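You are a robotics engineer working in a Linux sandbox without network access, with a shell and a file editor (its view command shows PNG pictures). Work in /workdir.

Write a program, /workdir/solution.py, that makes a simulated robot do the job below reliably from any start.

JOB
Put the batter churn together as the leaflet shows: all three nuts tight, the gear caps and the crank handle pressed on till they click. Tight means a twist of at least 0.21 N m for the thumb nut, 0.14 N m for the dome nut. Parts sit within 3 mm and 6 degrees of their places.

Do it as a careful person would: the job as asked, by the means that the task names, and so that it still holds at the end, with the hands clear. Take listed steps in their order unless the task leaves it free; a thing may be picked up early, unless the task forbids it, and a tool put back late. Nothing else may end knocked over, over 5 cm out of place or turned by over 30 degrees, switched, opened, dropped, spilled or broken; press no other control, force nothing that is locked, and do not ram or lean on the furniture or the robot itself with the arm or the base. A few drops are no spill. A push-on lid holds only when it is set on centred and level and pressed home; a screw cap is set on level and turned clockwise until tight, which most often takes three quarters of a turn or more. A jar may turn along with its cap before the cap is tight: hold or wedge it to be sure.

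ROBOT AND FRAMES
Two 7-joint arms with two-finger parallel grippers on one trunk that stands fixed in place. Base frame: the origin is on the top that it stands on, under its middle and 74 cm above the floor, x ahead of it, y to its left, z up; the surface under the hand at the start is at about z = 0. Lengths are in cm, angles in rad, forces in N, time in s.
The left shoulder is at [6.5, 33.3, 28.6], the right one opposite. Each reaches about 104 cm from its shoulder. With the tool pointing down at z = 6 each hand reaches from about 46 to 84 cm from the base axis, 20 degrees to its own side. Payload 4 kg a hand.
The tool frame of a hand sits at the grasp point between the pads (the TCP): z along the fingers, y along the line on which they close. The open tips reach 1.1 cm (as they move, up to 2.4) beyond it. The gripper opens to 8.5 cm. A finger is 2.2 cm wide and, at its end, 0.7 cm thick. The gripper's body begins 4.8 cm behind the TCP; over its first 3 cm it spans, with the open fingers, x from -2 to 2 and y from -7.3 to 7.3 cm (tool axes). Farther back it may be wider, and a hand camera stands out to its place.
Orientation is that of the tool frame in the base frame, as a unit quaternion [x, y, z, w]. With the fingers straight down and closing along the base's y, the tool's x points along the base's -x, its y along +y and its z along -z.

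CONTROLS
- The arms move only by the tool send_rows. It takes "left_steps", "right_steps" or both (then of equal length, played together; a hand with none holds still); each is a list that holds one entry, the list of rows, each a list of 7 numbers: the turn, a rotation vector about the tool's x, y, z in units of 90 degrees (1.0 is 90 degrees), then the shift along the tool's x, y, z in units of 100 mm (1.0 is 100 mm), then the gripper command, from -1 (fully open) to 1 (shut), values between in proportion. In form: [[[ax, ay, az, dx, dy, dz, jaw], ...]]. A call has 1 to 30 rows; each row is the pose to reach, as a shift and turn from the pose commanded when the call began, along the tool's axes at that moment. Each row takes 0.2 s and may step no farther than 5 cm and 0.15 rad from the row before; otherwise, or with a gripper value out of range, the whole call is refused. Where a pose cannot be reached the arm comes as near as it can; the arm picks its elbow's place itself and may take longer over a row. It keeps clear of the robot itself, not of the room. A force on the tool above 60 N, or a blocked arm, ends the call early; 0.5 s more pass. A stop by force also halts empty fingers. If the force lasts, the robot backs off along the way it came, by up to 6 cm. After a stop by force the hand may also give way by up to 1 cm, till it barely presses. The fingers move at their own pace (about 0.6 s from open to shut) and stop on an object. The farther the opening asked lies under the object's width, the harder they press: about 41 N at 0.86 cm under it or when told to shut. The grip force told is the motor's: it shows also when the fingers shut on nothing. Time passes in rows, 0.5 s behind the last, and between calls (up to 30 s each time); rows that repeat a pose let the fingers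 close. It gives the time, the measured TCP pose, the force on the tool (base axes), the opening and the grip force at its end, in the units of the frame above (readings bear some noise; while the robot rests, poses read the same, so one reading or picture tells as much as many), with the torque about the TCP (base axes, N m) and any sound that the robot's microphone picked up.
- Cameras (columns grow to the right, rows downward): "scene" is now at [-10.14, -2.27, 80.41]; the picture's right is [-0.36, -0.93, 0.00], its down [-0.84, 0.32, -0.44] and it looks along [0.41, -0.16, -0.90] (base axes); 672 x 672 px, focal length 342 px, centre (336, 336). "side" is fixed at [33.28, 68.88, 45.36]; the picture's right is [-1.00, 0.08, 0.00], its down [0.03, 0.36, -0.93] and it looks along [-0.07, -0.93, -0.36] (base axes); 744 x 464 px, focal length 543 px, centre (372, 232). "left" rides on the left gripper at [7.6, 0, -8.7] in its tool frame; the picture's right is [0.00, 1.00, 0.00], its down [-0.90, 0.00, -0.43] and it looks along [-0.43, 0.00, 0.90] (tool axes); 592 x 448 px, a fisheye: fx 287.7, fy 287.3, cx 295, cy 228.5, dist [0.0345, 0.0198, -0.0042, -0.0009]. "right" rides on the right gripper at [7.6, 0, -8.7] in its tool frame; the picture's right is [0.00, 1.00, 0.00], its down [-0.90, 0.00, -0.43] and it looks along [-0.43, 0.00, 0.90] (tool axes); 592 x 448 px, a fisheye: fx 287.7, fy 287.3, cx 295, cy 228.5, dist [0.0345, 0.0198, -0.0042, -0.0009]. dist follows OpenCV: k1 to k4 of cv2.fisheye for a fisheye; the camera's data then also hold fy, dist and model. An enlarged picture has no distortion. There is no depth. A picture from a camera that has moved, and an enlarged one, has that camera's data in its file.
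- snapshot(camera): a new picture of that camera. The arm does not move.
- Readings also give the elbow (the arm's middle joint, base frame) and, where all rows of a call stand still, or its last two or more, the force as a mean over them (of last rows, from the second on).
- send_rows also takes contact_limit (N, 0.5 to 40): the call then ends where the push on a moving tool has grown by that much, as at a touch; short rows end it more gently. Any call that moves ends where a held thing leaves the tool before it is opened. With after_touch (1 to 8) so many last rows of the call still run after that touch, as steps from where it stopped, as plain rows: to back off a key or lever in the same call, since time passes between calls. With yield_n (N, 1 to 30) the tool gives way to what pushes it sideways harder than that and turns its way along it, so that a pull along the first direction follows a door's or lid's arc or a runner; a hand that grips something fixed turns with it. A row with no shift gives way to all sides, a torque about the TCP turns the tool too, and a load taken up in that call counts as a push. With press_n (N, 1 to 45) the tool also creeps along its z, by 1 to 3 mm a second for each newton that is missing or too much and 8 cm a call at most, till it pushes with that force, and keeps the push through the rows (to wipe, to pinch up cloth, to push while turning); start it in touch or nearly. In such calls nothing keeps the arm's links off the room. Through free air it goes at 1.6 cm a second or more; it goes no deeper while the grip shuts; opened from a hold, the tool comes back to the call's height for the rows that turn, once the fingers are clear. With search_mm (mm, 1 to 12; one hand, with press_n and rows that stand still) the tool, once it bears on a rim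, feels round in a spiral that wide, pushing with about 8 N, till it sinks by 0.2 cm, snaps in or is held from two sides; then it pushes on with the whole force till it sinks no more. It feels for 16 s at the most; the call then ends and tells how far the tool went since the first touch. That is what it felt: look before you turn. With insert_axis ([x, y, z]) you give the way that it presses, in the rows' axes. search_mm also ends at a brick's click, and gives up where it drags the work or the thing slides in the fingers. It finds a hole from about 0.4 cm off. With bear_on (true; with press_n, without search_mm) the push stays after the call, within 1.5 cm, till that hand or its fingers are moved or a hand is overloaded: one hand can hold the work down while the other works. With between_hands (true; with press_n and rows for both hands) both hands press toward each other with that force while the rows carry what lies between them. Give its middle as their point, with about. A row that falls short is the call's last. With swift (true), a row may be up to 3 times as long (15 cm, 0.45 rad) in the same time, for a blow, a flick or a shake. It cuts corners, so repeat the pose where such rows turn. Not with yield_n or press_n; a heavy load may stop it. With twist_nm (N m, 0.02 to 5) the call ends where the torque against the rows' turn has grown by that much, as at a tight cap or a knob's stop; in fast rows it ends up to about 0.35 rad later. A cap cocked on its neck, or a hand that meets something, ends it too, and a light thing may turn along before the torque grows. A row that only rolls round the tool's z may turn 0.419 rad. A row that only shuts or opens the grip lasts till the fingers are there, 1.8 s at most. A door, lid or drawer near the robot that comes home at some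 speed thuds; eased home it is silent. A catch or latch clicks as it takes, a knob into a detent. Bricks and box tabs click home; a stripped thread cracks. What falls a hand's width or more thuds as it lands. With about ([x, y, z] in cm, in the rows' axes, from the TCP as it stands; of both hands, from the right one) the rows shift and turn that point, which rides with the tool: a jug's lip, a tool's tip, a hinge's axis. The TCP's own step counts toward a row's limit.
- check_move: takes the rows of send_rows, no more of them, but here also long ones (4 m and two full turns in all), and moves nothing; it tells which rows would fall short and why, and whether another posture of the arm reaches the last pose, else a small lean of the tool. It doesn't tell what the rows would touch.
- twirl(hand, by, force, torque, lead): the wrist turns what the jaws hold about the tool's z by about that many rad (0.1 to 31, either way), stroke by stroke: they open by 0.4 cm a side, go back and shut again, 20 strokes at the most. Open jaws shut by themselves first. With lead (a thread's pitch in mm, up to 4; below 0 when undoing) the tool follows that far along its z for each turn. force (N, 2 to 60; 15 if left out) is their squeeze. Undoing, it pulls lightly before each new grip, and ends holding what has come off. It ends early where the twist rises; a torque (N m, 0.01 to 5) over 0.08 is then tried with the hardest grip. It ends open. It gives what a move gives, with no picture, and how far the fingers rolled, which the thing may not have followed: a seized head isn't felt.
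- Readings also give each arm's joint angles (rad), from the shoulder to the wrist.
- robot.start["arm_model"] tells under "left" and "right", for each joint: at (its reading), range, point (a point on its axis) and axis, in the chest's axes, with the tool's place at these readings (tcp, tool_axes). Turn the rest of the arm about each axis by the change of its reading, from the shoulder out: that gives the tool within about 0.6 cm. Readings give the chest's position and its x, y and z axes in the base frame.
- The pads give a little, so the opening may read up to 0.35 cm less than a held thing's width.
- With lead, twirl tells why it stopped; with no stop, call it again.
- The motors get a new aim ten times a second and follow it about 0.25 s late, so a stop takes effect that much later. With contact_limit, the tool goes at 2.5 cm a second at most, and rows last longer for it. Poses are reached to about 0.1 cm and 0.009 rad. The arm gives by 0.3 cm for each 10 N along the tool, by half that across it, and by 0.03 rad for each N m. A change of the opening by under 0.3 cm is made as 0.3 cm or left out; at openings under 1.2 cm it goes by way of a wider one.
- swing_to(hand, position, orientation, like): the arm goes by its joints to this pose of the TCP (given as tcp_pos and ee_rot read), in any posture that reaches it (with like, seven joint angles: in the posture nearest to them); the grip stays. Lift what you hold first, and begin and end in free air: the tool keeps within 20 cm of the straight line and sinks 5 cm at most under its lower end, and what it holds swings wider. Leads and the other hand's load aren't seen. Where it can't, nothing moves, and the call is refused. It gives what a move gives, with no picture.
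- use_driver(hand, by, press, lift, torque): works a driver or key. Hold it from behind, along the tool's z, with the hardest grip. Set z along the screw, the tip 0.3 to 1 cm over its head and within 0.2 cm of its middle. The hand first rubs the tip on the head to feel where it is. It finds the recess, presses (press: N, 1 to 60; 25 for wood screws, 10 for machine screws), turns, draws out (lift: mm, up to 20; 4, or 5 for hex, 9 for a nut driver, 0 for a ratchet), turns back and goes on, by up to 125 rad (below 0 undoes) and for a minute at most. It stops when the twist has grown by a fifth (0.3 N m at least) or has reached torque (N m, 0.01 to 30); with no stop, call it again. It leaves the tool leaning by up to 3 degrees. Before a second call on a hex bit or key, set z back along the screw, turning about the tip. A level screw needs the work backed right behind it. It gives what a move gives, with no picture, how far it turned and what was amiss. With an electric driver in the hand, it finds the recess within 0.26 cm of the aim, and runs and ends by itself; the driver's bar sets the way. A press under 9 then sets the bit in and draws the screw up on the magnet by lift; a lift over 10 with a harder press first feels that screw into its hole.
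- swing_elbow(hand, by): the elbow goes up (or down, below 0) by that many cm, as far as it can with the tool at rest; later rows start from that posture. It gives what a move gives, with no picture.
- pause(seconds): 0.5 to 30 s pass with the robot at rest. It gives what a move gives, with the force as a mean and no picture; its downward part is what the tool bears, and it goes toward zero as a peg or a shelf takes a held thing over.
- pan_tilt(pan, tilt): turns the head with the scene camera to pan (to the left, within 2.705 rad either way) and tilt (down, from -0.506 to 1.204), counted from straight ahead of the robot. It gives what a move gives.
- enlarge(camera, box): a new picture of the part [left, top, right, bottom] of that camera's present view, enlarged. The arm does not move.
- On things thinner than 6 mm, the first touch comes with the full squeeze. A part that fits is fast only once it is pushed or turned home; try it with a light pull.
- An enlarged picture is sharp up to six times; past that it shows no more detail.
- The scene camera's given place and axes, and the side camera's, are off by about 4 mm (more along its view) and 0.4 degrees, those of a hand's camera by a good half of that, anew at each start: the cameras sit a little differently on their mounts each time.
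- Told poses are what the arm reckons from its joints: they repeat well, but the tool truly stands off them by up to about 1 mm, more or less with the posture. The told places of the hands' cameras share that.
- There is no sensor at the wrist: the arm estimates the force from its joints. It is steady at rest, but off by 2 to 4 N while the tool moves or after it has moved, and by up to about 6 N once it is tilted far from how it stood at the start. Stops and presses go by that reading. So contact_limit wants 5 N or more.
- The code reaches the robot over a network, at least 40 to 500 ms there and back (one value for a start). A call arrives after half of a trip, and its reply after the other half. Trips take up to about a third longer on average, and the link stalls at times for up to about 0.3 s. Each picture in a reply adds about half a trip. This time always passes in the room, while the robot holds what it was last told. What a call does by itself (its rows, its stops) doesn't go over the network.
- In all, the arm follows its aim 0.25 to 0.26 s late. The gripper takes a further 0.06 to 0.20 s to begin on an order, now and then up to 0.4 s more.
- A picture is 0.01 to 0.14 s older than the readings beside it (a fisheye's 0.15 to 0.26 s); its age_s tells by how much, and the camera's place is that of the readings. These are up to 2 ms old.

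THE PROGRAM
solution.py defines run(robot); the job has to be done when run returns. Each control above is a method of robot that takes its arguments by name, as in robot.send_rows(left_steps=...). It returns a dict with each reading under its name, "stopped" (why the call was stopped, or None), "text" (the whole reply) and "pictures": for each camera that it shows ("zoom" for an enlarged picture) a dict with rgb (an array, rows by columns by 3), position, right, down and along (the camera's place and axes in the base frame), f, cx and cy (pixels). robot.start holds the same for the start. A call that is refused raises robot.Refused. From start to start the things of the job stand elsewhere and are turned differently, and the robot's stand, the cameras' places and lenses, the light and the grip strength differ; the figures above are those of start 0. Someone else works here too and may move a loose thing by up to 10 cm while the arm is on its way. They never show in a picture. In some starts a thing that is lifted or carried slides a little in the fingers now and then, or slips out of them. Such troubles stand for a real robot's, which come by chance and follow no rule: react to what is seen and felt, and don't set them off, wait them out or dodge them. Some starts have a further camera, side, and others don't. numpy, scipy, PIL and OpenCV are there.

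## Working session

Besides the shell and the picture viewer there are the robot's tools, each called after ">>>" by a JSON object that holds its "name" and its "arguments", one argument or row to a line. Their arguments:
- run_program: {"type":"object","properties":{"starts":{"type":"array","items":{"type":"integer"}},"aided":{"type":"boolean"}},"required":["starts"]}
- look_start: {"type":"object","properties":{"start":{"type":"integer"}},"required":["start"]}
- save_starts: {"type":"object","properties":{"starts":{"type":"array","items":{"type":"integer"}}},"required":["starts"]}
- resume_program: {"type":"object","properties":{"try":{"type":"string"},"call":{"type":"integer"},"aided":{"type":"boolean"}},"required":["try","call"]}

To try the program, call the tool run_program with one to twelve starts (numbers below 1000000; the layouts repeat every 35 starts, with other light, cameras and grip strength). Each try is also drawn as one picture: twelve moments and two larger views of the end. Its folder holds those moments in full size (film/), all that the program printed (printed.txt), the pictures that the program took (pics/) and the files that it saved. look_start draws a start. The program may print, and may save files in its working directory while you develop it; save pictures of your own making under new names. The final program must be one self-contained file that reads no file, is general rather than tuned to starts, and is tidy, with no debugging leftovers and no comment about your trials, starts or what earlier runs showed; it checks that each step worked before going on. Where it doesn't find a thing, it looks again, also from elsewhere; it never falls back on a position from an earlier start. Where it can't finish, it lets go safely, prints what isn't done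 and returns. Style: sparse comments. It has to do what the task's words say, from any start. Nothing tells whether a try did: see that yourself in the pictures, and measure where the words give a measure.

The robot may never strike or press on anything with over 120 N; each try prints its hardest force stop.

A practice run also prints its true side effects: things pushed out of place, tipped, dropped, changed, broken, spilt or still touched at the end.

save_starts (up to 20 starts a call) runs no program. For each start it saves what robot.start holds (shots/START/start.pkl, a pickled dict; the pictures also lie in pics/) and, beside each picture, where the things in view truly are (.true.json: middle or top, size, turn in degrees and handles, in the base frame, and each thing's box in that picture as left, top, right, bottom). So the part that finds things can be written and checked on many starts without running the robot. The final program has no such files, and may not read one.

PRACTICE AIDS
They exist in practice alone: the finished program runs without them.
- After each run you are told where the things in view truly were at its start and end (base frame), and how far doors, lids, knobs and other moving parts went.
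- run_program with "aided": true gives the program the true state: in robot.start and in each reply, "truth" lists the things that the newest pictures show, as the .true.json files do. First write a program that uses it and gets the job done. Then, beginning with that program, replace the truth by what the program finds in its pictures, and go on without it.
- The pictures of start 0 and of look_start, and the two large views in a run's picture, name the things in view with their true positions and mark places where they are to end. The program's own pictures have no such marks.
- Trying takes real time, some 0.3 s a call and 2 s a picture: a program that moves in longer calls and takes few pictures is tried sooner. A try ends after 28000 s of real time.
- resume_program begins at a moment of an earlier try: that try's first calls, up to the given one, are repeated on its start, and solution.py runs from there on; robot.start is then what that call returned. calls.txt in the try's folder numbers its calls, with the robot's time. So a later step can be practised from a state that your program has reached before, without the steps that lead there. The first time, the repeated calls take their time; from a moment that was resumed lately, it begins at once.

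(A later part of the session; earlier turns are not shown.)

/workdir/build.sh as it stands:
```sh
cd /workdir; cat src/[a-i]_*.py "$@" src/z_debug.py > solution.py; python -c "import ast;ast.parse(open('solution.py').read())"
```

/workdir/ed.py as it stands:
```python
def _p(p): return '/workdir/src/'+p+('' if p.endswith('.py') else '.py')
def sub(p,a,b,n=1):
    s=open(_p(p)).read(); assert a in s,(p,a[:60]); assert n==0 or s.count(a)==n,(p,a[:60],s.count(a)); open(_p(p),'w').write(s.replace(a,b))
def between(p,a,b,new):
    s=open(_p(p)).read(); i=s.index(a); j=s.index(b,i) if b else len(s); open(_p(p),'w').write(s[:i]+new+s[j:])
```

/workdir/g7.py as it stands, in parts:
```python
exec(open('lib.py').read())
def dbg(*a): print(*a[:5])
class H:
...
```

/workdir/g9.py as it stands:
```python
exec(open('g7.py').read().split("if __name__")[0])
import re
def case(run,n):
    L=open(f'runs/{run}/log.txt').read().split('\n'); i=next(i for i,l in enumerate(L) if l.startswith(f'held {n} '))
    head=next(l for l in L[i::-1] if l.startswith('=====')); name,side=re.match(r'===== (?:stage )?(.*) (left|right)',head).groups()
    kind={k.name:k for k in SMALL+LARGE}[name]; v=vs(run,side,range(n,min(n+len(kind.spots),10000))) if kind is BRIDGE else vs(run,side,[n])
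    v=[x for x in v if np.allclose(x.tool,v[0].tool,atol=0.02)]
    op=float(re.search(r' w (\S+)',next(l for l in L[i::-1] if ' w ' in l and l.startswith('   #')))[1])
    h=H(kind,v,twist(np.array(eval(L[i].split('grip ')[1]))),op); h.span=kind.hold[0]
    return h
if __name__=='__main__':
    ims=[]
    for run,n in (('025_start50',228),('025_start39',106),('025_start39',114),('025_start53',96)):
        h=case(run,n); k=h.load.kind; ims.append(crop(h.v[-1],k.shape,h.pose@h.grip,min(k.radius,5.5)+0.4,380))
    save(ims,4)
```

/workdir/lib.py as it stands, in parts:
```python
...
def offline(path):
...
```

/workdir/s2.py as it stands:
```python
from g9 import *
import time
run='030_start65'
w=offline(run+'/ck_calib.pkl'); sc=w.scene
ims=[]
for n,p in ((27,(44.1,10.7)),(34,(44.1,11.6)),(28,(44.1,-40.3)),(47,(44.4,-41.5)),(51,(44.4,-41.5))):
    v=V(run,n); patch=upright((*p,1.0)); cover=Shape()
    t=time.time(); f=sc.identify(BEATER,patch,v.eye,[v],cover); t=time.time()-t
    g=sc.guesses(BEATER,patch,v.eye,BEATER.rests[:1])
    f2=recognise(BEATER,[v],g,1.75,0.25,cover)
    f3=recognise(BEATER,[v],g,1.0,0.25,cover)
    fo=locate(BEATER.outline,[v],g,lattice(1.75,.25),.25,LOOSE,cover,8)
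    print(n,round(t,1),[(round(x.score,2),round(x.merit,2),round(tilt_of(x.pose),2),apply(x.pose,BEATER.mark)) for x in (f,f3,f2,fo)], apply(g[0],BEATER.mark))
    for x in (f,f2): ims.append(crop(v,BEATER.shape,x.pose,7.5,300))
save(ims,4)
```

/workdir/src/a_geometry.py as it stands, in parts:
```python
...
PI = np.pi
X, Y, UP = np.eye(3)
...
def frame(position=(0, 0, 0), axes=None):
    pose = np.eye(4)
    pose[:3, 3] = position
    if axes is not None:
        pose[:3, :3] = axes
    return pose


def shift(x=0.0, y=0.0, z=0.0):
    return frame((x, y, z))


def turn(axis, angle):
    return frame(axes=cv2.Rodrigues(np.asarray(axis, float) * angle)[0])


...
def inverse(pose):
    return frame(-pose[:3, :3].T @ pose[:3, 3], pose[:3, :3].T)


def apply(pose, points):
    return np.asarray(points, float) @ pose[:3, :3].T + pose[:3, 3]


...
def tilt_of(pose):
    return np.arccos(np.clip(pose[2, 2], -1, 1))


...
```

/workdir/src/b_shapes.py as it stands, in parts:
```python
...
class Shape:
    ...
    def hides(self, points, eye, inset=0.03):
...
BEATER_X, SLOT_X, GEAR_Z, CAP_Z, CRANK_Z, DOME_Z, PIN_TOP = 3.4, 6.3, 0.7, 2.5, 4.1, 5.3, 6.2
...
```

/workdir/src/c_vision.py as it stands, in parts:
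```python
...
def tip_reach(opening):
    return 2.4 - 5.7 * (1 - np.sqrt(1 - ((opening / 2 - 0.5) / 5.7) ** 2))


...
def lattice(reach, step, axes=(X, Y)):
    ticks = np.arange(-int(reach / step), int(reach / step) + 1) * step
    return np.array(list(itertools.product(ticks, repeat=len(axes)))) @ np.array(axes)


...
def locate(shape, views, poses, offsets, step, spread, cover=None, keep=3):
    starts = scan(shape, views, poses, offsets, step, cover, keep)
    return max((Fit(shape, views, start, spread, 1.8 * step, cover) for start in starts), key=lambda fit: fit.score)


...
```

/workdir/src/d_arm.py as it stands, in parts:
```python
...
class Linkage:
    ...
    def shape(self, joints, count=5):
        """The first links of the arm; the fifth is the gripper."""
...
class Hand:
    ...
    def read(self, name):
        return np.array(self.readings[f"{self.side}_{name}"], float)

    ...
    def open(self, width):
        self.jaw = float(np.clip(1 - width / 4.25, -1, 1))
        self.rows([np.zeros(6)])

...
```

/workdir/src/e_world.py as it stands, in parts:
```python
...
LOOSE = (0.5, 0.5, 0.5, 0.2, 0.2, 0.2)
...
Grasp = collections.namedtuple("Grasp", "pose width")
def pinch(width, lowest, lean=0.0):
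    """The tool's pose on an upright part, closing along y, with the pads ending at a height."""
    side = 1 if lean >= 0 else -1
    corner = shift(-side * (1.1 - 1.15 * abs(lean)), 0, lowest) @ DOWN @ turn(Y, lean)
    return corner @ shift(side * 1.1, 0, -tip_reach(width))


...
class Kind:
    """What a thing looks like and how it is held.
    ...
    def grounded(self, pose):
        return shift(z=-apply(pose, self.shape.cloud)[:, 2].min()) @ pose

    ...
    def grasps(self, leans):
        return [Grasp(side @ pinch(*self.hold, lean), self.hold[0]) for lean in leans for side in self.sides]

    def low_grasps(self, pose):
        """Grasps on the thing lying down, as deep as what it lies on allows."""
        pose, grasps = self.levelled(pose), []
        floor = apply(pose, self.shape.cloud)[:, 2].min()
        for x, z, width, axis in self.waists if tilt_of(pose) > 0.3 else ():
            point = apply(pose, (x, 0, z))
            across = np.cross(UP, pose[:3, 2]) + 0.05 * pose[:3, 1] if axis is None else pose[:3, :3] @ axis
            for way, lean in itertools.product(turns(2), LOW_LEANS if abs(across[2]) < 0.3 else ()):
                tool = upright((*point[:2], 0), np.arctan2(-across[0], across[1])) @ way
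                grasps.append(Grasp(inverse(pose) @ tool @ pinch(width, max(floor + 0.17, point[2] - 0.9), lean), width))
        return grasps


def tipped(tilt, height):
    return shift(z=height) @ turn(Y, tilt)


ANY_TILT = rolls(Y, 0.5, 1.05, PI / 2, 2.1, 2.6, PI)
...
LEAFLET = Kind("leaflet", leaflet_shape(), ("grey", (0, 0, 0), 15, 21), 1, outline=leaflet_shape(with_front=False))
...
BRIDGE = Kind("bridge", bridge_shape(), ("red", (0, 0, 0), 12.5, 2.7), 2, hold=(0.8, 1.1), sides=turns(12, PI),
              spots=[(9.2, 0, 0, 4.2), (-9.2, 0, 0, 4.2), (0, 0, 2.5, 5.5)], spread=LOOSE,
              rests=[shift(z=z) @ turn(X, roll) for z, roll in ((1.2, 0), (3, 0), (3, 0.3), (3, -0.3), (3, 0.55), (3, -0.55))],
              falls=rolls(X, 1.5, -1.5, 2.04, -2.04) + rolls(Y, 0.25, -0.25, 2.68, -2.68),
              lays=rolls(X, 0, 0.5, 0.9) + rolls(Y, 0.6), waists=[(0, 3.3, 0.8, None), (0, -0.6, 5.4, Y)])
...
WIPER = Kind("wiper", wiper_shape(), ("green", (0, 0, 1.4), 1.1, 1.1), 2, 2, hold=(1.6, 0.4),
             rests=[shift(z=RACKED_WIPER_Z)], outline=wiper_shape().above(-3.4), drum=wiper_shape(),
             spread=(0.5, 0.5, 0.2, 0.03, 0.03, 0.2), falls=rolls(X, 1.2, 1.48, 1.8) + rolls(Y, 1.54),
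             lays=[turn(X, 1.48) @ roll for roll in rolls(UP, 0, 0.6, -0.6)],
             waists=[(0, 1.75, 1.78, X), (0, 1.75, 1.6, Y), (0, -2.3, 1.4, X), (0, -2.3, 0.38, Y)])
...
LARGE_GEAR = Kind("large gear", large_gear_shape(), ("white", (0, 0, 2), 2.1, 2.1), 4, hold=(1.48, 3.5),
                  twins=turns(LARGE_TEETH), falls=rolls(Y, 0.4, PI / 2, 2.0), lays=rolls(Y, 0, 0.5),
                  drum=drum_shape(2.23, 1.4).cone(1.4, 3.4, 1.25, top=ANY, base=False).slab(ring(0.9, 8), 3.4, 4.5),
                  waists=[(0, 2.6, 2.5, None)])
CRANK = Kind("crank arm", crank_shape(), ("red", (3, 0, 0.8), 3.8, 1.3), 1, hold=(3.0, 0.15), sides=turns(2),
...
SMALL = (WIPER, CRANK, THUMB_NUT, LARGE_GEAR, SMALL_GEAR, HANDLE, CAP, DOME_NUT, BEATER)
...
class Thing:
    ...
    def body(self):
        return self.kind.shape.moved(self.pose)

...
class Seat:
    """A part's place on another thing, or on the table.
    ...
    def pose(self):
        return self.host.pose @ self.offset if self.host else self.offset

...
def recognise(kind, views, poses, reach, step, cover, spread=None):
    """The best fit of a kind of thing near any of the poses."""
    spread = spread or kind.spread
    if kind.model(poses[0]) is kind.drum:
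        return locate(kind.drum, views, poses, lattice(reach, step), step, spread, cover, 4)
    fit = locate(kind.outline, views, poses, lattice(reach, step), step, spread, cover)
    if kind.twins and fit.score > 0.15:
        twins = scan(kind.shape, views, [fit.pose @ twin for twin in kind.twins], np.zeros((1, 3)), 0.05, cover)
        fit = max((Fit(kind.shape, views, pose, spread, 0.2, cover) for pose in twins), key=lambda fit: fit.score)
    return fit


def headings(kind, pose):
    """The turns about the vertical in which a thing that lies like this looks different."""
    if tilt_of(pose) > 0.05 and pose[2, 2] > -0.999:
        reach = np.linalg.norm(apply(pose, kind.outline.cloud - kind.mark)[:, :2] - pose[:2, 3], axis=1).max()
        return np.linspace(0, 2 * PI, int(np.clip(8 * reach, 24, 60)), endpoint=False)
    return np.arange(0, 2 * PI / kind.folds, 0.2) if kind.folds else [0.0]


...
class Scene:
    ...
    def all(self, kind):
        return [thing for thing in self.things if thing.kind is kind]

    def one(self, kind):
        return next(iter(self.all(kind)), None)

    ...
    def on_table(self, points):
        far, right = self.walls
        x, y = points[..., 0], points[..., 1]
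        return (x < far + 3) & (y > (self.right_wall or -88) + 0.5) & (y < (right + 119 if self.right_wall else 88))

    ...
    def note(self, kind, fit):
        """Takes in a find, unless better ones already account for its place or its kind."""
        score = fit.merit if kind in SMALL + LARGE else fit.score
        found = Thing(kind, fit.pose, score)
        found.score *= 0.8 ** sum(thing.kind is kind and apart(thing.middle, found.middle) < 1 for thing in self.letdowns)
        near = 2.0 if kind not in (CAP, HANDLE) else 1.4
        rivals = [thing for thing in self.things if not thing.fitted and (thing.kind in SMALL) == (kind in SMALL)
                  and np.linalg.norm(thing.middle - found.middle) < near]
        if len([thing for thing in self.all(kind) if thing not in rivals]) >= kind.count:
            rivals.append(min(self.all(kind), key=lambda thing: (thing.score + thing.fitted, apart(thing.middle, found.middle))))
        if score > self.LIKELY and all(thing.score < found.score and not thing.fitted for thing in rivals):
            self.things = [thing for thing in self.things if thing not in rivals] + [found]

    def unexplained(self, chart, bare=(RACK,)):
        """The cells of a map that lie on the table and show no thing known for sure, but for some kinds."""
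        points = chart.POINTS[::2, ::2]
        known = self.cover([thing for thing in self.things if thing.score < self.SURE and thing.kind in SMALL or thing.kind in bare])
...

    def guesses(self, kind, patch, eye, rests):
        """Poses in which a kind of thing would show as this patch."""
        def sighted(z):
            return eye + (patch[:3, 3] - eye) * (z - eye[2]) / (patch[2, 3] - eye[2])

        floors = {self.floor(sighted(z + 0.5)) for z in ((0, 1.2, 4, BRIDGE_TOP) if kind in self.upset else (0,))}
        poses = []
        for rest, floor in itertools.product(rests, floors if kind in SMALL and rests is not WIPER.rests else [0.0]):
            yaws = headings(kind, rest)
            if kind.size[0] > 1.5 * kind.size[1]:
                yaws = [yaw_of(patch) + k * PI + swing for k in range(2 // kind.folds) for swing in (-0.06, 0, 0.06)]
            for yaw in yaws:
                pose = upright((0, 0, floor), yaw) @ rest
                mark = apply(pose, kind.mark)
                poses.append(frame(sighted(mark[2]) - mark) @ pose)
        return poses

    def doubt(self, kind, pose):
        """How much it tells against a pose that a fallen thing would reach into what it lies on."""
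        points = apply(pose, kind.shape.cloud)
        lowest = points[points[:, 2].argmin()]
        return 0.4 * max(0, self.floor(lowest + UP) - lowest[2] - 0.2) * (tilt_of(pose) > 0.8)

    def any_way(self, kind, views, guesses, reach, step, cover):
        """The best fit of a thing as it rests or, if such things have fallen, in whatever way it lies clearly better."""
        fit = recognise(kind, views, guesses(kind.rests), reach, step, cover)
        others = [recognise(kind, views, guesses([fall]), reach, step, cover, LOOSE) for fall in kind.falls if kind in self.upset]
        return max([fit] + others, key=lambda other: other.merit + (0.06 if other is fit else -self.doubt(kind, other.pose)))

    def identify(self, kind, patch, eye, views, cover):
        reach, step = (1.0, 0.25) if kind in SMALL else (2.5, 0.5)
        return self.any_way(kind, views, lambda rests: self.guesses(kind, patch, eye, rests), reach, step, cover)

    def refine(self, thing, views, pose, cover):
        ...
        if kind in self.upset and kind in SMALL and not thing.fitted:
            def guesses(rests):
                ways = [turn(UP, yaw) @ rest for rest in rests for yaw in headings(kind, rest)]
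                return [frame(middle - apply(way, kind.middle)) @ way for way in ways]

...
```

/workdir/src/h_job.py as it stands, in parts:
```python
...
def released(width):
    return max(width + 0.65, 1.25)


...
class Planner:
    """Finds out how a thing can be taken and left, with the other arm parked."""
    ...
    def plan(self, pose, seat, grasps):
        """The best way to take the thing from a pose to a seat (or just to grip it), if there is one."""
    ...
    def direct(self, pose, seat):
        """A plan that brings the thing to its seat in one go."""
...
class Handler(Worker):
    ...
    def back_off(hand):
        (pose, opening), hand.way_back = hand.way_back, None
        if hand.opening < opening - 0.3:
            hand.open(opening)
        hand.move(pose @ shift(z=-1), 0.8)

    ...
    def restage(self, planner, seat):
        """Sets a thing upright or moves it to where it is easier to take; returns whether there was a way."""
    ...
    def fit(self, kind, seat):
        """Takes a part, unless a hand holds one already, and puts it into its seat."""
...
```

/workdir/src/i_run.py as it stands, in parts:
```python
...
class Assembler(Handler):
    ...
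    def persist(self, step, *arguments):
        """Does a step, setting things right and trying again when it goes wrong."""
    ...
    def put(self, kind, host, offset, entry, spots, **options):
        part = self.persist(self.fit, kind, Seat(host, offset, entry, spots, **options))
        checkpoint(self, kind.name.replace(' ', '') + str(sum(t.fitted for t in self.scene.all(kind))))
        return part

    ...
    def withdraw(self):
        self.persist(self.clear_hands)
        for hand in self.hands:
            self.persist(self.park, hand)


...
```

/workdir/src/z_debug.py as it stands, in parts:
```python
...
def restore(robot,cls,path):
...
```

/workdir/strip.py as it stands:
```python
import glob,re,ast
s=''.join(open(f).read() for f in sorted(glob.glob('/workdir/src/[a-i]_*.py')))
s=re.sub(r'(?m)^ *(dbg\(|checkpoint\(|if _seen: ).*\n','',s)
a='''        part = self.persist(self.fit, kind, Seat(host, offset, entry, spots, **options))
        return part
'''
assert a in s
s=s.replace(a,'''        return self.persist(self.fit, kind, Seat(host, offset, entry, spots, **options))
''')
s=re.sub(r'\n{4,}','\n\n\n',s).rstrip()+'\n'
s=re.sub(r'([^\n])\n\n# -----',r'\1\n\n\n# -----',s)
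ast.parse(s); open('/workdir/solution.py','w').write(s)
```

View /workdir/pics/m.png

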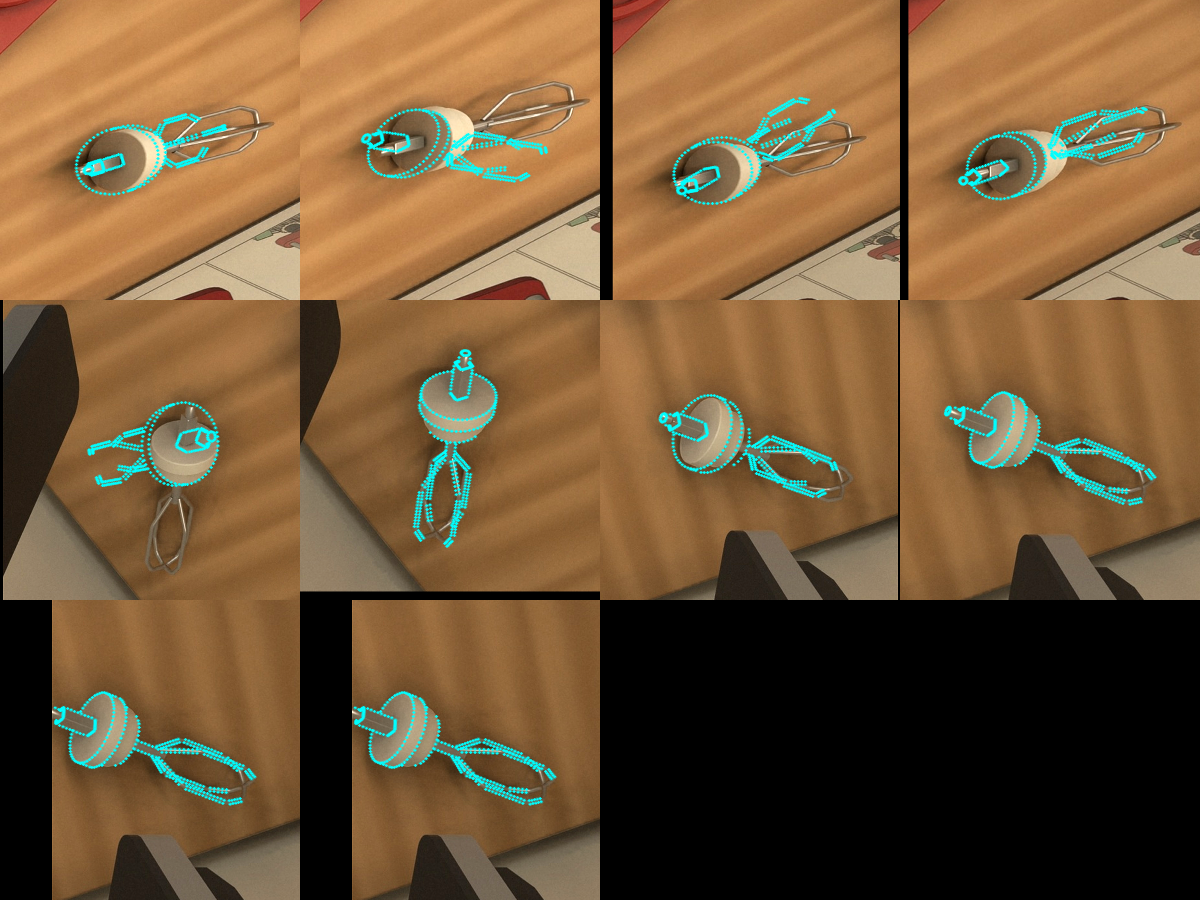

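```bash
cd /workdir; rm -rf src_bak8; cp -r src src_bak8; cat > e13.py <<'E'
from ed import *
sub('h_job','''        if hand.opening < opening - 0.3:
            hand.open(opening)
''','''        if hand.read("gripper_force") > 3 or hand.opening < opening - 0.3:
            hand.open(max(opening, released(hand.opening)))
''')
sub('e_world','''                grasps.append(Grasp(inverse(pose) @ tool @ pinch(width, max(floor + 0.17, point[2] - 0.9), lean), width))
        return grasps
''','''                grasps.append(Grasp(inverse(pose) @ tool @ pinch(width, max(floor + 0.17, point[2] - 0.9), lean), width))
        return [grasp for grasp in grasps if self.width_in(grasp) < grasp.width + 0.4]

    def width_in(self, grasp):
        """How wide the thing is where the fingers of a grasp would shut on it."""
        x, y, z = apply(inverse(grasp.pose), self.shape.cloud).T
        return 2 * abs(y[(abs(x) < 1.15) & (abs(z - tip_reach(grasp.width) + 1.9) < 1.9)]).max(initial=0)
''')
sub('e_world','waists=[(0, 2.6, 2.5, None)])','waists=[(0, 2.7, 2.5, None), (0, 3.2, 2.5, None)])')
sub('e_world','''    fit = locate(kind.outline, views, poses, lattice(reach, step), step, spread, cover)
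''','''    fit = locate(kind.outline, views, poses, lattice(reach, step), step, spread, cover, 3 + len(poses) // 12)
''')
sub('e_world','''            self.things = [thing for thing in self.things if thing not in rivals] + [found]
''','''            self.things = [thing for thing in self.things if thing not in rivals] + [found]
        for leaflet in self.all(LEAFLET):
            pictured = leaflet.body.hides(np.array([thing.middle for thing in self.things]), leaflet.middle + 300 * UP, 0.5)
            self.things = [thing for thing, gone in zip(self.things, pictured) if thing is leaflet or not gone]
''')
E
python e13.py; python s2.py | cut -c1-110 | sed 's/np.float64//g'; cat > s3.py <<'E'
from g9 import *
for k in (BRIDGE,)+SMALL:
    for name,poses in (('rest',k.rests),('fall',k.falls)):
        for p in poses:
            p=k.grounded(p)
            if tilt_of(p)<=0.3: continue
            K=Kind.width_in; Kind.width_in=lambda s,g:0; a=k.low_grasps(p); Kind.width_in=K; b=k.low_grasps(p)
            print(k.name,name,round(tilt_of(p),2),len(a),len(b),{w:(sum(g.width==w for g in a),sum(g.width==w for g in b)) for w in {g.width for g in a}})
E
python s3.py
```

```text
27 1.4 [((0.27), (0.27), (1.18), array([42.26,  8.09,  3.94])), ((0.64
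34 1.4 [((0.68), (0.68), (1.54), array([43.66, 10.41,  1.44])), ((0.68
28 1.0 [((0.26), (0.26), (0.96), array([ 41.75, -38.2 ,   6.54])), ((0
47 1.0 [((0.64), (0.64), (1.48), array([ 44.33, -41.09,   1.55])), ((0
51 0.8 [((0.65), (0.65), (1.48), array([ 44.34, -41.12,   1.48])), ((0
bridge rest 0.3 32 32 {0.8: (16, 16), 5.4: (16, 16)}
bridge rest 0.3 32 32 {0.8: (16, 16), 5.4: (16, 16)}
bridge rest 0.55 16 16 {0.8: (16, 16)}
bridge rest 0.55 16 16 {0.8: (16, 16)}
bridge fall 1.5 16 16 {0.8: (16, 16)}
bridge fall 1.5 16 16 {0.8: (16, 16)}
bridge fall 2.04 16 11 {0.8: (16, 11)}
bridge fall 2.04 16 11 {0.8: (16, 11)}
bridge fall 2.68 32 23 {0.8: (16, 7), 5.4: (16, 16)}
bridge fall 2.68 32 23 {0.8: (16, 7), 5.4: (16, 16)}
wiper fall 1.2 32 29 {1.78: (16, 16), 1.4: (16, 13)}
wiper fall 1.48 32 32 {1.78: (16, 16), 1.4: (16, 16)}
wiper fall 1.8 32 32 {1.78: (16, 16), 1.4: (16, 16)}
wiper fall 1.54 32 32 {0.38: (16, 16), 1.6: (16, 16)}
crank arm fall 1.57 16 16 {1.1: (16, 16)}
crank arm fall 1.57 16 16 {1.1: (16, 16)}
crank arm fall 2.96 32 31 {2.35: (16, 15), 3.0: (16, 16)}
thumb nut fall 0.5 16 16 {2.76: (16, 16)}
thumb nut fall 1.05 16 16 {2.76: (16, 16)}
thumb nut fall 1.57 16 16 {2.76: (16, 16)}
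large gear fall 0.4 32 32 {2.5: (32, 32)}
large gear fall 1.57 32 14 {2.5: (32, 14)}
large gear fall 2.0 32 7 {2.5: (32, 7)}
small gear fall 0.5 16 16 {2.4: (16, 16)}
small gear fall 1.05 16 16 {2.4: (16, 16)}
small gear fall 1.57 16 16 {2.4: (16, 16)}
crank handle fall 1.0 16 16 {2.45: (16, 16)}
crank handle fall 1.45 16 16 {2.45: (16, 16)}
crank handle fall 2.0 16 16 {2.45: (16, 16)}
crank handle fall 3.14 16 16 {2.45: (16, 16)}
gear cap fall 0.5 16 16 {1.6: (16, 16)}
gear cap fall 1.05 16 16 {1.6: (16, 16)}
gear cap fall 1.57 16 16 {1.6: (16, 16)}
gear cap fall 2.1 16 16 {1.6: (16, 16)}
gear cap fall 2.6 16 16 {1.6: (16, 16)}
gear cap fall 3.14 16 16 {1.6: (16, 16)}
dome nut fall 0.5 16 16 {2.5: (16, 16)}
dome nut fall 1.05 16 16 {2.5: (16, 16)}
dome nut fall 1.57 16 16 {2.5: (16, 16)}
dome nut fall 2.1 16 16 {2.5: (16, 16)}
dome nut fall 2.6 16 16 {2.5: (16, 16)}
dome nut fall 3.14 16 16 {2.5: (16, 16)}
beater rest 1.52 32 32 {2.7: (16, 16), 3.8: (16, 16)}
beater rest 1.2 32 32 {2.7: (16, 16), 3.8: (16, 16)}
beater rest 0.89 32 32 {2.7: (16, 16), 3.8: (16, 16)}
beater fall 1.9 32 32 {2.7: (16, 16), 3.8: (16, 16)}
```

```bash
cd /workdir; cat > e14.py <<'E'
from ed import *
sub('e_world','def guesses(self, kind, patch, eye, rests):','def guesses(self, kind, patch, eye, rest):')
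sub('e_world','''        for rest, floor in itertools.product(rests, floors if kind in SMALL and rests is not WIPER.rests else [0.0]):
''','''        for floor in floors if kind in SMALL and rest is not WIPER.rests[0] else [0.0]:
''')
between('e_world','''        fit = recognise(kind, views, guesses(kind.rests), reach, step, cover)''','''    def identify''','''        resting = [recognise(kind, views, guesses(rest), reach, step, cover) for rest in kind.rests]
        fallen = [recognise(kind, views, guesses(fall), reach, step, cover, LOOSE) for fall in kind.falls if kind in self.upset]
        return max(resting + fallen, key=lambda fit: fit.merit + (0.06 if fit in resting else -self.doubt(kind, fit.pose)))

''')
sub('e_world','lambda rests: self.guesses(kind, patch, eye, rests)','lambda rest: self.guesses(kind, patch, eye, rest)')
sub('e_world','''            def guesses(rests):
                ways = [turn(UP, yaw) @ rest for rest in rests for yaw in headings(kind, rest)]
''','''            def guesses(rest):
                ways = [turn(UP, yaw) @ rest for yaw in headings(kind, rest)]
''')
E
python e14.py; sed -i 's/BEATER.rests\[:1\]/BEATER.rests[0]/' s2.py; python s2.py | sed 's/np.float64//g'| cut -c1-80; cat src/x_job.py; grep -n "large gear\|TROUBLE\|CHECKPOINT\|grip " runs/030_start157/log.txt | grep -v "^[0-9]*:held" | cut -c1-150 | sed -n '/cap2/,$p' | head -40
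```

```text
27 1.4 [((0.64), (0.64), (1.54), array([43.61, 10.33,  1.52])), ((0.64), (0.64),
34 1.3 [((0.68), (0.68), (1.54), array([43.66, 10.41,  1.44])), ((0.68), (0.68),
28 1.4 [((0.59), (0.59), (1.5), array([ 44.34, -41.22,   1.77])), ((0.59), (0.59
47 1.4 [((0.64), (0.64), (1.48), array([ 44.33, -41.09,   1.55])), ((0.64), (0.6
51 1.5 [((0.65), (0.65), (1.48), array([ 44.34, -41.12,   1.48])), ((0.65), (0.6
def screw(w,torque):
    def f(hand, goal, seat):
        r=w.lower(hand, goal, 0.3, 0.08,6)
        dbg('touch', r, hand.joints)
        for k in range(5):
            rep=hand.call('twirl', hand=hand.side, by=31.0, force=15, torque=torque, lead=1.5)
            dbg('h', hand.pose[2,3]-goal[2,3], hand.joints, {k:v for k,v in rep.items() if not k.startswith(('left','right','chest','head','text','pictures','truth'))})
            if rep['stopped']: break
    return f
def press(w):
    def f(hand, goal, seat):
        r=w.insert(hand, goal, seat.entry)
        for force in (12,20,30):
            hand.heard=''
            rep=hand.rows([np.zeros(6)]*10,press_n=force,insert_axis=(-hand.pose[2,:3]).tolist())
            dbg('pressed',force,hand.pose[2,3]-goal[2,3],'click' in hand.heard)
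            if 'click' in hand.heard: break
    return f
def run(robot):
    w=restore(robot,Handler,'015_start0/ck_beater1.pkl')
    w.scene.clutter=apply(upright((18.4,11.5,0),np.radians(-150)),Shape(0.5).slab(oblong(12,4),0,2).cloud)
    bridge=w.scene.one(BRIDGE); beaters=[t for t in w.scene.all(BEATER) if t.fitted]
    for s in (-1,):
        beaters.append(w.fit(BEATER,Seat(bridge,shift(s*BEATER_X),8.85,[(0,0,0,3.2)])))
        checkpoint(w,f'beater{s}')
    for s,b in enumerate(beaters):
        w.fit(SMALL_GEAR,Seat(b,shift(z=GEAR_Z),2.45,[(0,0,1.2,2.8)]))
        checkpoint(w,f'gear{s}')
    for s,b in enumerate(beaters):
        w.fit(CAP,Seat(b,shift(z=CAP_Z),0.65,[(0,0,0.3,1.8)]),press(w))
        checkpoint(w,f'cap{s}')
    gear=w.fit(LARGE_GEAR,Seat(bridge,shift(z=GEAR_Z),5.5,[(0,0,4.5,2.5),(0,0,0,2.5)]))
    checkpoint(w,'large')
    crank=w.fit(CRANK,Seat(gear,shift(z=CRANK_Z-GEAR_Z),2.1,[(0,0,0.5,3.2)],ways=turns(4)))
    checkpoint(w,'crank')
    w.fit(DOME_NUT,Seat(bridge,shift(z=DOME_Z),0.9,[(0,0,0.4,1.8)]),screw(w,0.2),(0,))
    checkpoint(w,'dome')
    w.fit(HANDLE,Seat(crank,shift(CRANK_REACH,0,CRANK_THICK),1.4,[(0,0,0.7,2.0)]),press(w))
    checkpoint(w,'handle')
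533:CHECKPOINT gearcap2 call 541 real 2798
555:===== large gear left 0.74 lean 0.15 [ 28.02 -22.93   2.68]
563:far large gear 183 0.82 226 [ 0.27 -0.09  0.05  0.    0.   -0.  ]
569:grip 1.48
572:SLIDE 581 large gear [-0.31  0.01  3.73] -> [-3.58  1.74 14.87] at [ 34.  -12.2   1.7] -40.0 108
574:TROUBLE the large gear has slipped out of the fingers
575:LEFT 582 large gear [34.0, -12.2, 1.7] -40.0 108
581:  small large gear [ 33.3 -12.1] 0.62 168 1.86 0.56
584: FOUND large gear [ 34.  -12.1   1.6] 0.62 err [ 0.01  0.06 -0.07] tilt 107/108 yaw -165/-40.0
585:===== stage large gear left 10.86 w 2.5 lean 0.95 lay 0.0 [ 34.01 -12.14   1.63] [ 36. -15.   1.]
590:far large gear 189 0.65 170 [-0.02 -0.05 -0.16 -0.    0.02 -0.07]
596:grip 4.03
597:TROUBLE the large gear is not rightly in the fingers
598:TRUTH 602 large gear [34.0, -12.2, 1.7] -40.0 108 -> [36.6, -10.5, 3.8] -40.0 108
600:TRUTH 603 large gear [36.6, -10.5, 3.8] -40.0 108 -> [36.6, -10.3, 15.9] -40.0 108
602:TRUTH 604 large gear [36.6, -10.3, 15.9] -40.0 108 -> [32.9, -0.9, 26.0] 16.0 64
605:TRUTH 605 large gear [32.9, -0.9, 26.0] 16.0 64 -> [31.1, 1.1, 13.6] 70.0 129
608:  small large gear [-5.7 -8.5] 0.84 78 0.74 0.0
609:  small large gear [ -6.  -33.1] 0.45 110 0.74 0.0
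610:  small large gear [ 27.  -14.5] 0.24 174 1.43 0.13
611:  small large gear [27.6  1.7] 0.18 127 0.0 0.12
614:vantage 1 left [32.76 -0.72 27.96] lacking ['large gear']
618:vantage 2 right [ 32.81 -24.8   27.98] lacking ['large gear']
620:vantage 3 right [ 34.9  -13.25  28.  ] lacking ['large gear']
622:  small large gear [20.7  3.2] 0.21 78 2.12 0.15
623:  small large gear [-6.  16.4] 0.32 38 2.03 0.21
624:vantage 4 right [41.53 -8.76 28.01] lacking ['large gear']
627:  small large gear [-6.  34.1] 0.32 157 1.57 0.09
628:  small large gear [75.9 44.6] 0.53 103 0.65 0.02
629:  small large gear [-6.  65.6] 0.29 65 1.54 0.11
630:vantage 5 left [23.43 54.9  28.02] lacking ['large gear']
633:  small large gear [ -6.  -10.3] 0.56 95 0.63 0.02
634:  small large gear [ 75.9 -37.3] 0.16 117 1.58 0.05
635:  small large gear [ -6.  -29.5] 0.29 175 1.5 0.22
636:  small large gear [20.7  7.1] 0.28 61 2.08 0.05
637:  small large gear [21.3  6.8] 0.31 71 1.5 0.01
638:vantage 6 right [ 47.09 -20.29  27.98] lacking ['large gear']
641:  small large gear [-6.  35.9] 0.46 176 1.57 0.17
643:TRUTH-MISS large gear [-4.5 36.7  1.9] 0.42 err [-35.56  35.61 -11.68] tilt 90/129 yaw 105/70.0
644:===== stage large gear left 3.73 w 2.5 lean 0.8 lay 0.0 [-4.46 36.71  1.92] [45. 27.  1.]
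```

```bash
cd /workdir; python - <<'E'
from ed import *
sub('e_world','return (x < far + 3) & (y >','return (x > -3) & (x < far + 3) & (y >')
E
sed -n 568,598p runs/030_start157/log.txt | cut -c1-200; sed -n 578,586p runs/030_start157/calls.txt | cut -c1-100
cat > s4.py <<'E'
from g9 import *
w=offline('030_start157/ck_gearcap2.pkl'); g=w.scene.one(LARGE_GEAR); k=LARGE_GEAR
p=k.grounded(turn(UP,np.radians(-165))@turn(Y,np.radians(107.5))); p=frame(np.array([34,-12.2,1.7])-apply(p,k.middle))@p; g.pose=p
for gr in k.low_grasps(p):
    t=p@gr.pose; print(apply(gr.pose,(0,0,tip_reach(2.5)-0.8)), 'lean',round(PI-tilt_of(t),2), t[:3,2], round(k.width_in(gr),2), (lambda q:q and round(q.cost,2))(Planner(w,g).plan(p,None,[gr])))
print(p[:3,2])
E
python s4.py
```

```text
   #577 t1544 l send_ 1r j1.00  [27.9, -23.01, 6.43] F [-0.8, 1.0, 1.6] w 1.48 23.7   
grip 1.48
   #578 t1546 l send_ 9r j1.00 {'contact_limit': 20} [27.94, -23.04, 10.93] F [0.3, 1.0, -2.6] w 1.48 24.0   
held 185 71/58 74/64 74/64 30/25 1 [ 0.23  0.45 -0.01 -0.08 -0.03 -0.01] grip [-0.673, -0.019, 6.027, -3.129, -0.001, -0.237]
SLIDE 581 large gear [-0.31  0.01  3.73] -> [-3.58  1.74 14.87] at [ 34.  -12.2   1.7] -40.0 108
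   #581 t1551 l swing   [35.84, -13.13, 16.95] F [1.5, 1.7, 1.0] w 0.0 19.8  STOP stopped (left hand): the held thing left the tool; the commanded pose is now the measured one 
TROUBLE the large gear has slipped out of the fingers
LEFT 582 large gear [34.0, -12.2, 1.7] -40.0 108
   #582 t1558 l swing   [46.99, 37.1, 28.51] F [-1.4, -0.6, 0.4] w 0.0 19.5   
   #583 t1561 l swing   [15.09, 56.31, 35.01] F [1.3, -0.4, -1.6] w 0.0 19.2   
   #584 t1564 r swing   [32.8, -24.73, 28.03] F [-0.4, 1.4, -0.5] w 3.35 0.0   
   #585 t1565 r send_ 1r j-1.00  [32.79, -24.71, 28.03] F [-0.4, 1.3, -0.2] w 8.5 0.0   
  large tray [ 24.6 -24.1] 0.64 116
  small large gear [ 33.3 -12.1] 0.62 168 1.86 0.56
  small dome nut [ 27.3 -14.2] 0.89 92 0.0 0.83
vantage 1 right [ 32.79 -24.72  28.02] lacking []
 FOUND large gear [ 34.  -12.1   1.6] 0.62 err [ 0.01  0.06 -0.07] tilt 107/108 yaw -165/-40.0
===== stage large gear left 10.86 w 2.5 lean 0.95 lay 0.0 [ 34.01 -12.14   1.63] [ 36. -15.   1.]
   #590 t1586 r swing   [30.7, -36.77, 35.05] F [-1.4, 0.5, -0.3] w 8.5 0.1   
   #591 t1588 l send_ 1r j0.01  [15.07, 56.31, 35.01] F [1.2, 0.0, -2.2] w 4.25 0.0   
   #592 t1592 l swing   [46.21, 32.19, 26.61] F [0.5, 2.9, 0.1] w 4.25 0.0   
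   #593 t1596 l swing   [33.78, -13.55, 13.03] F [0.4, 1.5, -0.1] w 4.25 0.0   
far large gear 189 0.65 170 [-0.02 -0.05 -0.16 -0.    0.02 -0.07]
   #596 t1602 l send_ 4r j0.01  [37.24, -10.13, 4.57] F [-2.2, 1.6, -0.5] w 4.25 0.0   
near 190 0.68 310 0.68 [ 32.11 -13.43   2.39] tilt 1.874
   #599 t1609 l send_ 1r j0.01  [37.17, -10.08, 4.52] F [-1.5, 0.0, -1.8] w 4.25 0.0   
   #600 t1611 l send_ 7r j0.01 {'contact_limit': 9} [35.27, -11.36, 2.96] F [0.9, 1.2, -0.9] w 4.25 0.0   
   #601 t1612 l send_ 1r j1.00  [35.22, -11.36, 3.0] F [-1.4, 0.5, -2.1] w 4.03 23.5   
grip 4.03
TROUBLE the large gear is not rightly in the fingers
TRUTH 602 large gear [34.0, -12.2, 1.7] -40.0 108 -> [36.6, -10.5, 3.8] -40.0 108
578 1546.0 s send_rows
579 1547.1 s pause
580 1547.1 s enlarge
581 1551.4 s swing_to
582 1558.0 s swing_to
583 1561.3 s swing_to
584 1563.6 s swing_to
585 1565.0 s send_rows
586 1566.0 s pause
[0.1  0.   3.23] lean 0.0 [-0. -0. -1.] 2.5 0.41
[-0.2   0.    3.07] lean 0.35 [ 0.33  0.09 -0.94] 2.5 0.7
[-0.35  0.    3.04] lean 0.6 [ 0.55  0.15 -0.83] 2.5 1.1
[-0.42  0.    3.05] lean 0.8 [ 0.69  0.19 -0.7 ] 2.5 1.5
[0.1  0.   3.23] lean 0.0 [-0. -0. -1.] 2.5 0.52
[-0.2   0.    3.07] lean 0.35 [ 0.33  0.09 -0.94] 2.5 1.47
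[-0.35  0.    3.04] lean 0.6 [ 0.55  0.15 -0.83] 2.5 2.14
[-0.42  0.    3.05] lean 0.8 [ 0.69  0.19 -0.7 ] 2.5 2.7
[-0.44  0.    3.08] lean 0.95 [ 0.79  0.21 -0.58] 2.5 3.12
[-0.92 -0.25 -0.3 ]
```

```bash
cd /workdir; cat > s4.py <<'E'
from g9 import *
w=offline('030_start157/ck_gearcap2.pkl'); g=w.scene.one(LARGE_GEAR); k=LARGE_GEAR
p=k.grounded(turn(UP,np.radians(33))@turn(Y,np.radians(107.5))); p=frame(np.array([34,-12.2,1.7])-apply(p,k.middle))@p; g.pose=p
seat=Seat(w.scene.one(BRIDGE), shift(z=GEAR_Z), 5.5, [(0, 0, 4.5, 2.5), (0, 0, 0, 2.5)])
for spin in (0,0.3,0.7):
  g.pose=p@turn(UP,spin); P=Planner(w,g)
  for gr in k.low_grasps(g.pose)[:(spin==0)*99]:
    t=g.pose@gr.pose; print(apply(gr.pose,(0,0,tip_reach(2.5)-0.8)), 'lean',round(PI-tilt_of(t),2), t[:3,2], round(k.width_in(gr),2), (lambda q:q and round(q.cost,2))(P.plan(g.pose,None,[gr])))
  print('direct',P.direct(g.pose,seat))
  class Stop(Exception): pass
  def take(plan): print(plan.grasp[:3,2], apply(plan.grasp,(0,0,1.5))); raise Stop
  w.take=take
  try: print(w.restage(P,seat))
  except Stop: pass
E
sed -i 's/def dbg(\*a): print(\*a\[:5\])/def dbg(*a): print(*a[:12])/' g7.py; time python s4.py
```

```text
[0.1  0.   3.23] lean 0.0 [-0. -0. -1.] 2.5 0.0
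[-0.2  -0.    3.07] lean 0.35 [-0.29 -0.19 -0.94] 2.5 0.49
[-0.35 -0.    3.04] lean 0.6 [-0.47 -0.31 -0.83] 2.5 0.94
[-0.42 -0.    3.05] lean 0.8 [-0.6  -0.39 -0.7 ] 2.5 1.41
[0.1  0.   3.23] lean 0.0 [-0. -0. -1.] 2.5 0.79
[-0.2   0.    3.07] lean 0.35 [-0.29 -0.19 -0.94] 2.5 1.54
[-0.35  0.    3.04] lean 0.6 [-0.47 -0.31 -0.83] 2.5 2.13
[-0.42  0.    3.05] lean 0.8 [-0.6  -0.39 -0.7 ] 2.5 2.69
[-0.44 -0.    3.08] lean 0.95 [-0.68 -0.44 -0.58] 2.5 None
direct None
===== stage large gear left 3.52 w 2.5 lean 0.8 lay 0.0 [ 34.  -12.2   1.7] [ 60. -24.   1.]
[ 0.88 -0.   -0.47] [-0.47 -0.    3.08]
direct None
===== stage large gear right 3.55 w 2.5 lean 0.8 lay 0.0 [ 34.  -12.2   1.7] [ 60. -24.   1.]
[ 0.84 -0.26 -0.47] [-0.45  0.14  3.08]
direct None
===== stage large gear left 3.68 w 2.5 lean 0.8 lay 0.0 [ 34.  -12.2   1.7] [ 60. -24.   1.]
[ 0.68 -0.56 -0.47] [-0.36  0.3   3.08]
real	0m6.948s
user	0m6.978s
sys	0m0.144s
```

```bash
cd /workdir; cat > src/x_test.py <<'E'
def run(robot):
    w=restore(robot,Assembler,'030_start157/ck_gearcap2.pkl')
    w.left.jaw=1.0
    w.persist(w.search,w.scene.one(LARGE_GEAR))
    bridge=w.scene.one(BRIDGE)
    w.put(LARGE_GEAR, bridge, shift(z=GEAR_Z), 5.5, [(0, 0, 4.5, 2.5), (0, 0, 0, 2.5)])
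    w.withdraw()
E
sh build.sh src/x_test.py
```

```text
(no output)
```

>>> {"name": "resume_program", "arguments": {
  "try": "030_start157",
  "call": 581,
  "aided": true
}}

```text
start 157: the program ran to its end; ended at 1783 s after 84 calls; force stops 0; side effects: none; picture: runs/031_start157/film.png
truly, at the start (base frame, cm): churn foot middle [31.8, 9.5, 6.3], turned -84.0 degrees; steel mixing bowl middle [41.8, 36.5, 3.8], turned -92.0 degrees; churn bridge middle [21.4, 46.2, 4.4], turned -103.0 degrees; wire beater middle [46.7, 0.0, 1.8], turned 133.0 degrees; bowl wiper middle [43.9, -28.3, 5.3], turned -96.0 degrees; small gear middle [16.6, -14.8, 1.3], turned -72.0 degrees; wire beater middle [65.3, -22.6, 1.6], turned -39.0 degrees; bowl wiper middle [43.3, -33.8, 5.3], turned -96.0 degrees; small gear middle [18.3, -20.2, 1.3], turned -72.0 degrees; large gear middle [28.0, -23.2, 2.7], turned -72.0 degrees; crank arm middle [28.6, -32.4, 1.7], turned -72.0 degrees; gear cap middle [21.6, -13.2, 1.1], turned -72.0 degrees; thumb nut middle [20.1, -25.5, 1.0], turned -72.0 degrees; gear cap middle [23.2, -17.9, 1.1], turned -72.0 degrees; thumb nut middle [21.9, -31.0, 1.0], turned -72.0 degrees; crank handle middle [23.6, -36.3, 2.2], turned -72.0 degrees
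truly, at the end (base frame, cm): churn foot middle [31.8, 9.5, 6.3], turned -84.0 degrees; steel mixing bowl middle [31.7, 9.5, 5.2], turned -156.0 degrees; churn bridge middle [31.8, 9.6, 13.9], turned 97.0 degrees; wire beater middle [31.4, 12.9, 8.5], turned -8.0 degrees; bowl wiper middle [32.5, 3.3, 8.9], turned -83.0 degrees; small gear middle [31.4, 12.9, 13.0], turned -98.0 degrees; wire beater middle [32.2, 6.3, 8.5], turned 141.0 degrees; bowl wiper middle [31.1, 15.8, 8.9], turned -84.0 degrees; small gear middle [32.2, 6.2, 13.0], turned -39.0 degrees; large gear middle [31.8, 9.6, 14.4], turned -84.0 degrees; crank arm middle [28.6, -32.4, 1.7], turned -72.0 degrees; gear cap middle [32.2, 6.3, 14.6], turned -66.0 degrees; thumb nut middle [33.0, -1.2, 12.0], turned -121.0 degrees; gear cap middle [31.4, 12.9, 14.6], turned -19.0 degrees; thumb nut middle [30.6, 20.3, 12.0], turned -77.0 degrees; crank handle middle [23.6, -36.3, 2.2], turned -72.0 degrees
```

```bash
cd /workdir; python strip.py; wc solution.py; awk 'length>130{print FILENAME": "FNR": "length": "$0}' solution.py | cut -c1-200; python -m pyflakes solution.py 2>&1 | head; python - <<'E'
import re,collections,ast
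s=open('/workdir/solution.py').read()
t=ast.parse(s)
names=set()
for n in ast.walk(t):
    if isinstance(n,(ast.FunctionDef,ast.ClassDef)): names.add(n.name)
    if isinstance(n,ast.Name) and isinstance(n.ctx,ast.Store): names.add(n.id)
    if isinstance(n,ast.Attribute) and isinstance(n.ctx,ast.Store): names.add(n.attr)
    if isinstance(n,ast.arg): names.add(n.arg)
c=collections.Counter(re.findall(r'\w+',s))
print([n for n in names if c[n]<2])
for f in ast.walk(t):
    if isinstance(f,ast.FunctionDef):
        st={n.id for n in ast.walk(f) if isinstance(n,ast.Name) and isinstance(n.ctx,ast.Store)}|{a.arg for a in f.args.args}
        ld={n.id for n in ast.walk(f) if isinstance(n,ast.Name) and isinstance(n.ctx,ast.Load)}
        if st-ld-{'_','self'}: print(f.name,st-ld-{'_','self'})
at={n.attr for n in ast.walk(t) if isinstance(n,ast.Attribute) and isinstance(n.ctx,ast.Store)}-{n.attr for n in ast.walk(t) if isinstance(n,ast.Attribute) and isinstance(n.ctx,ast.Load)}
print(at)
E
grep -n "#" solution.py | cut -c1-140
```

```text
  2237  13686 115129 solution.py
solution.py: 314: 141:     for k, wall in itertools.product(range(16), (((6.0, 0.05), (6.1, 0), (7.3, 2), (7.4, 2)), ((7.3, 2), (7.4, 2), (8.0, 7.5), (8.2, 7.5)))):
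solution.py: 357: 133:     shape = Shape(0.07).rim(oblong(0.315, 0.315), CAP_Z, tones=(LIGHT, LIGHT)).rim(oblong(0.355, 0.355), CAP_Z, tones=(DARK, UNSEEN))
solution.py: 697: 133:             beyond = np.linalg.norm(np.maximum(abs(apply(turn(UP, -yaw), spots)[:, :2]) - (half_x - band, half_y - band), 0), axis=1)
solution.py: 1049: 131: HANDLE = Kind("crank handle", handle_shape(), ("black", (0, 0, 2), 1.3, 1.3), hold=(2.45, 1.2), falls=rolls(Y, 1.0, 1.45, 2.0, PI),
solution.py: 1195: 133:         known = self.cover([thing for thing in self.things if thing.score < self.SURE and thing.kind in SMALL or thing.kind in bare])
solution.py: 1256: 132:             poses = [upright((x, y, 0), yaw) for x in (42, 55) for y in range(-40, 41, 10) for yaw in (-0.08, -0.04, 0, 0.04, 0.08)]
solution.py: 1527: 134:             hand, pose, clarity = next((option for option in options if spaces[option[0]].reach(option[1], 8.5)[1] > 1.5), [None] * 3)
solution.py: 1667: 131:                 gap = min(gap, space.reach(backed(self.kind, pose, tool), opening)[1], space.reach(raised(tool, rise), opening)[1])
solution.py: 1823: 132:         shape = sum((thing.body for thing in parts if thing in large or thing.kind is THUMB_NUT), Shape()).moved(inverse(foot.pose))
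solution.py: 1833: 131:             poses = [frame(spot) @ foot.pose @ turn(UP, yaw) for spot in lattice(8, 8) for yaw in np.arange(-PI / 2, PI / 2, 0.08)]
solution.py: 1876: 132:             if self.gauge(hand) or self.track(hand) or seat.host.kind in SMALL and kind is not CAP and self.respin(hand, seat.host):
solution.py: 1950: 137:         for spot, way in itertools.product(spots[order][room[order] > 2][:60:3], turns(8 if kind.folds or abs(lay[2, 2]) < 0.99 else 1)):
solution.py: 1974: 134:         grasps = [grasp for grasp in kind.usual + kind.steep + kind.low_grasps(thing.pose) if planner.plan(thing.pose, None, [grasp])]
python3.13: No module named pyflakes
['__add__']
set()
36:# ---------------------------------------------------------------- poses
107:# ---------------------------------------------------------------- shapes
109:# How a face differs from what lies beside it, as a direction in log RGB.
279:# Places on the foot, and on the bridge as counted from the middle of its top.
443:# ---------------------------------------------------------------- seeing
719:# ---------------------------------------------------------------- arms
923:# ---------------------------------------------------------------- things
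1307:# ---------------------------------------------------------------- planning
1444:# ---------------------------------------------------------------- getting about and looking round
1603:# ---------------------------------------------------------------- picking and placing
2051:# ---------------------------------------------------------------- the job
```

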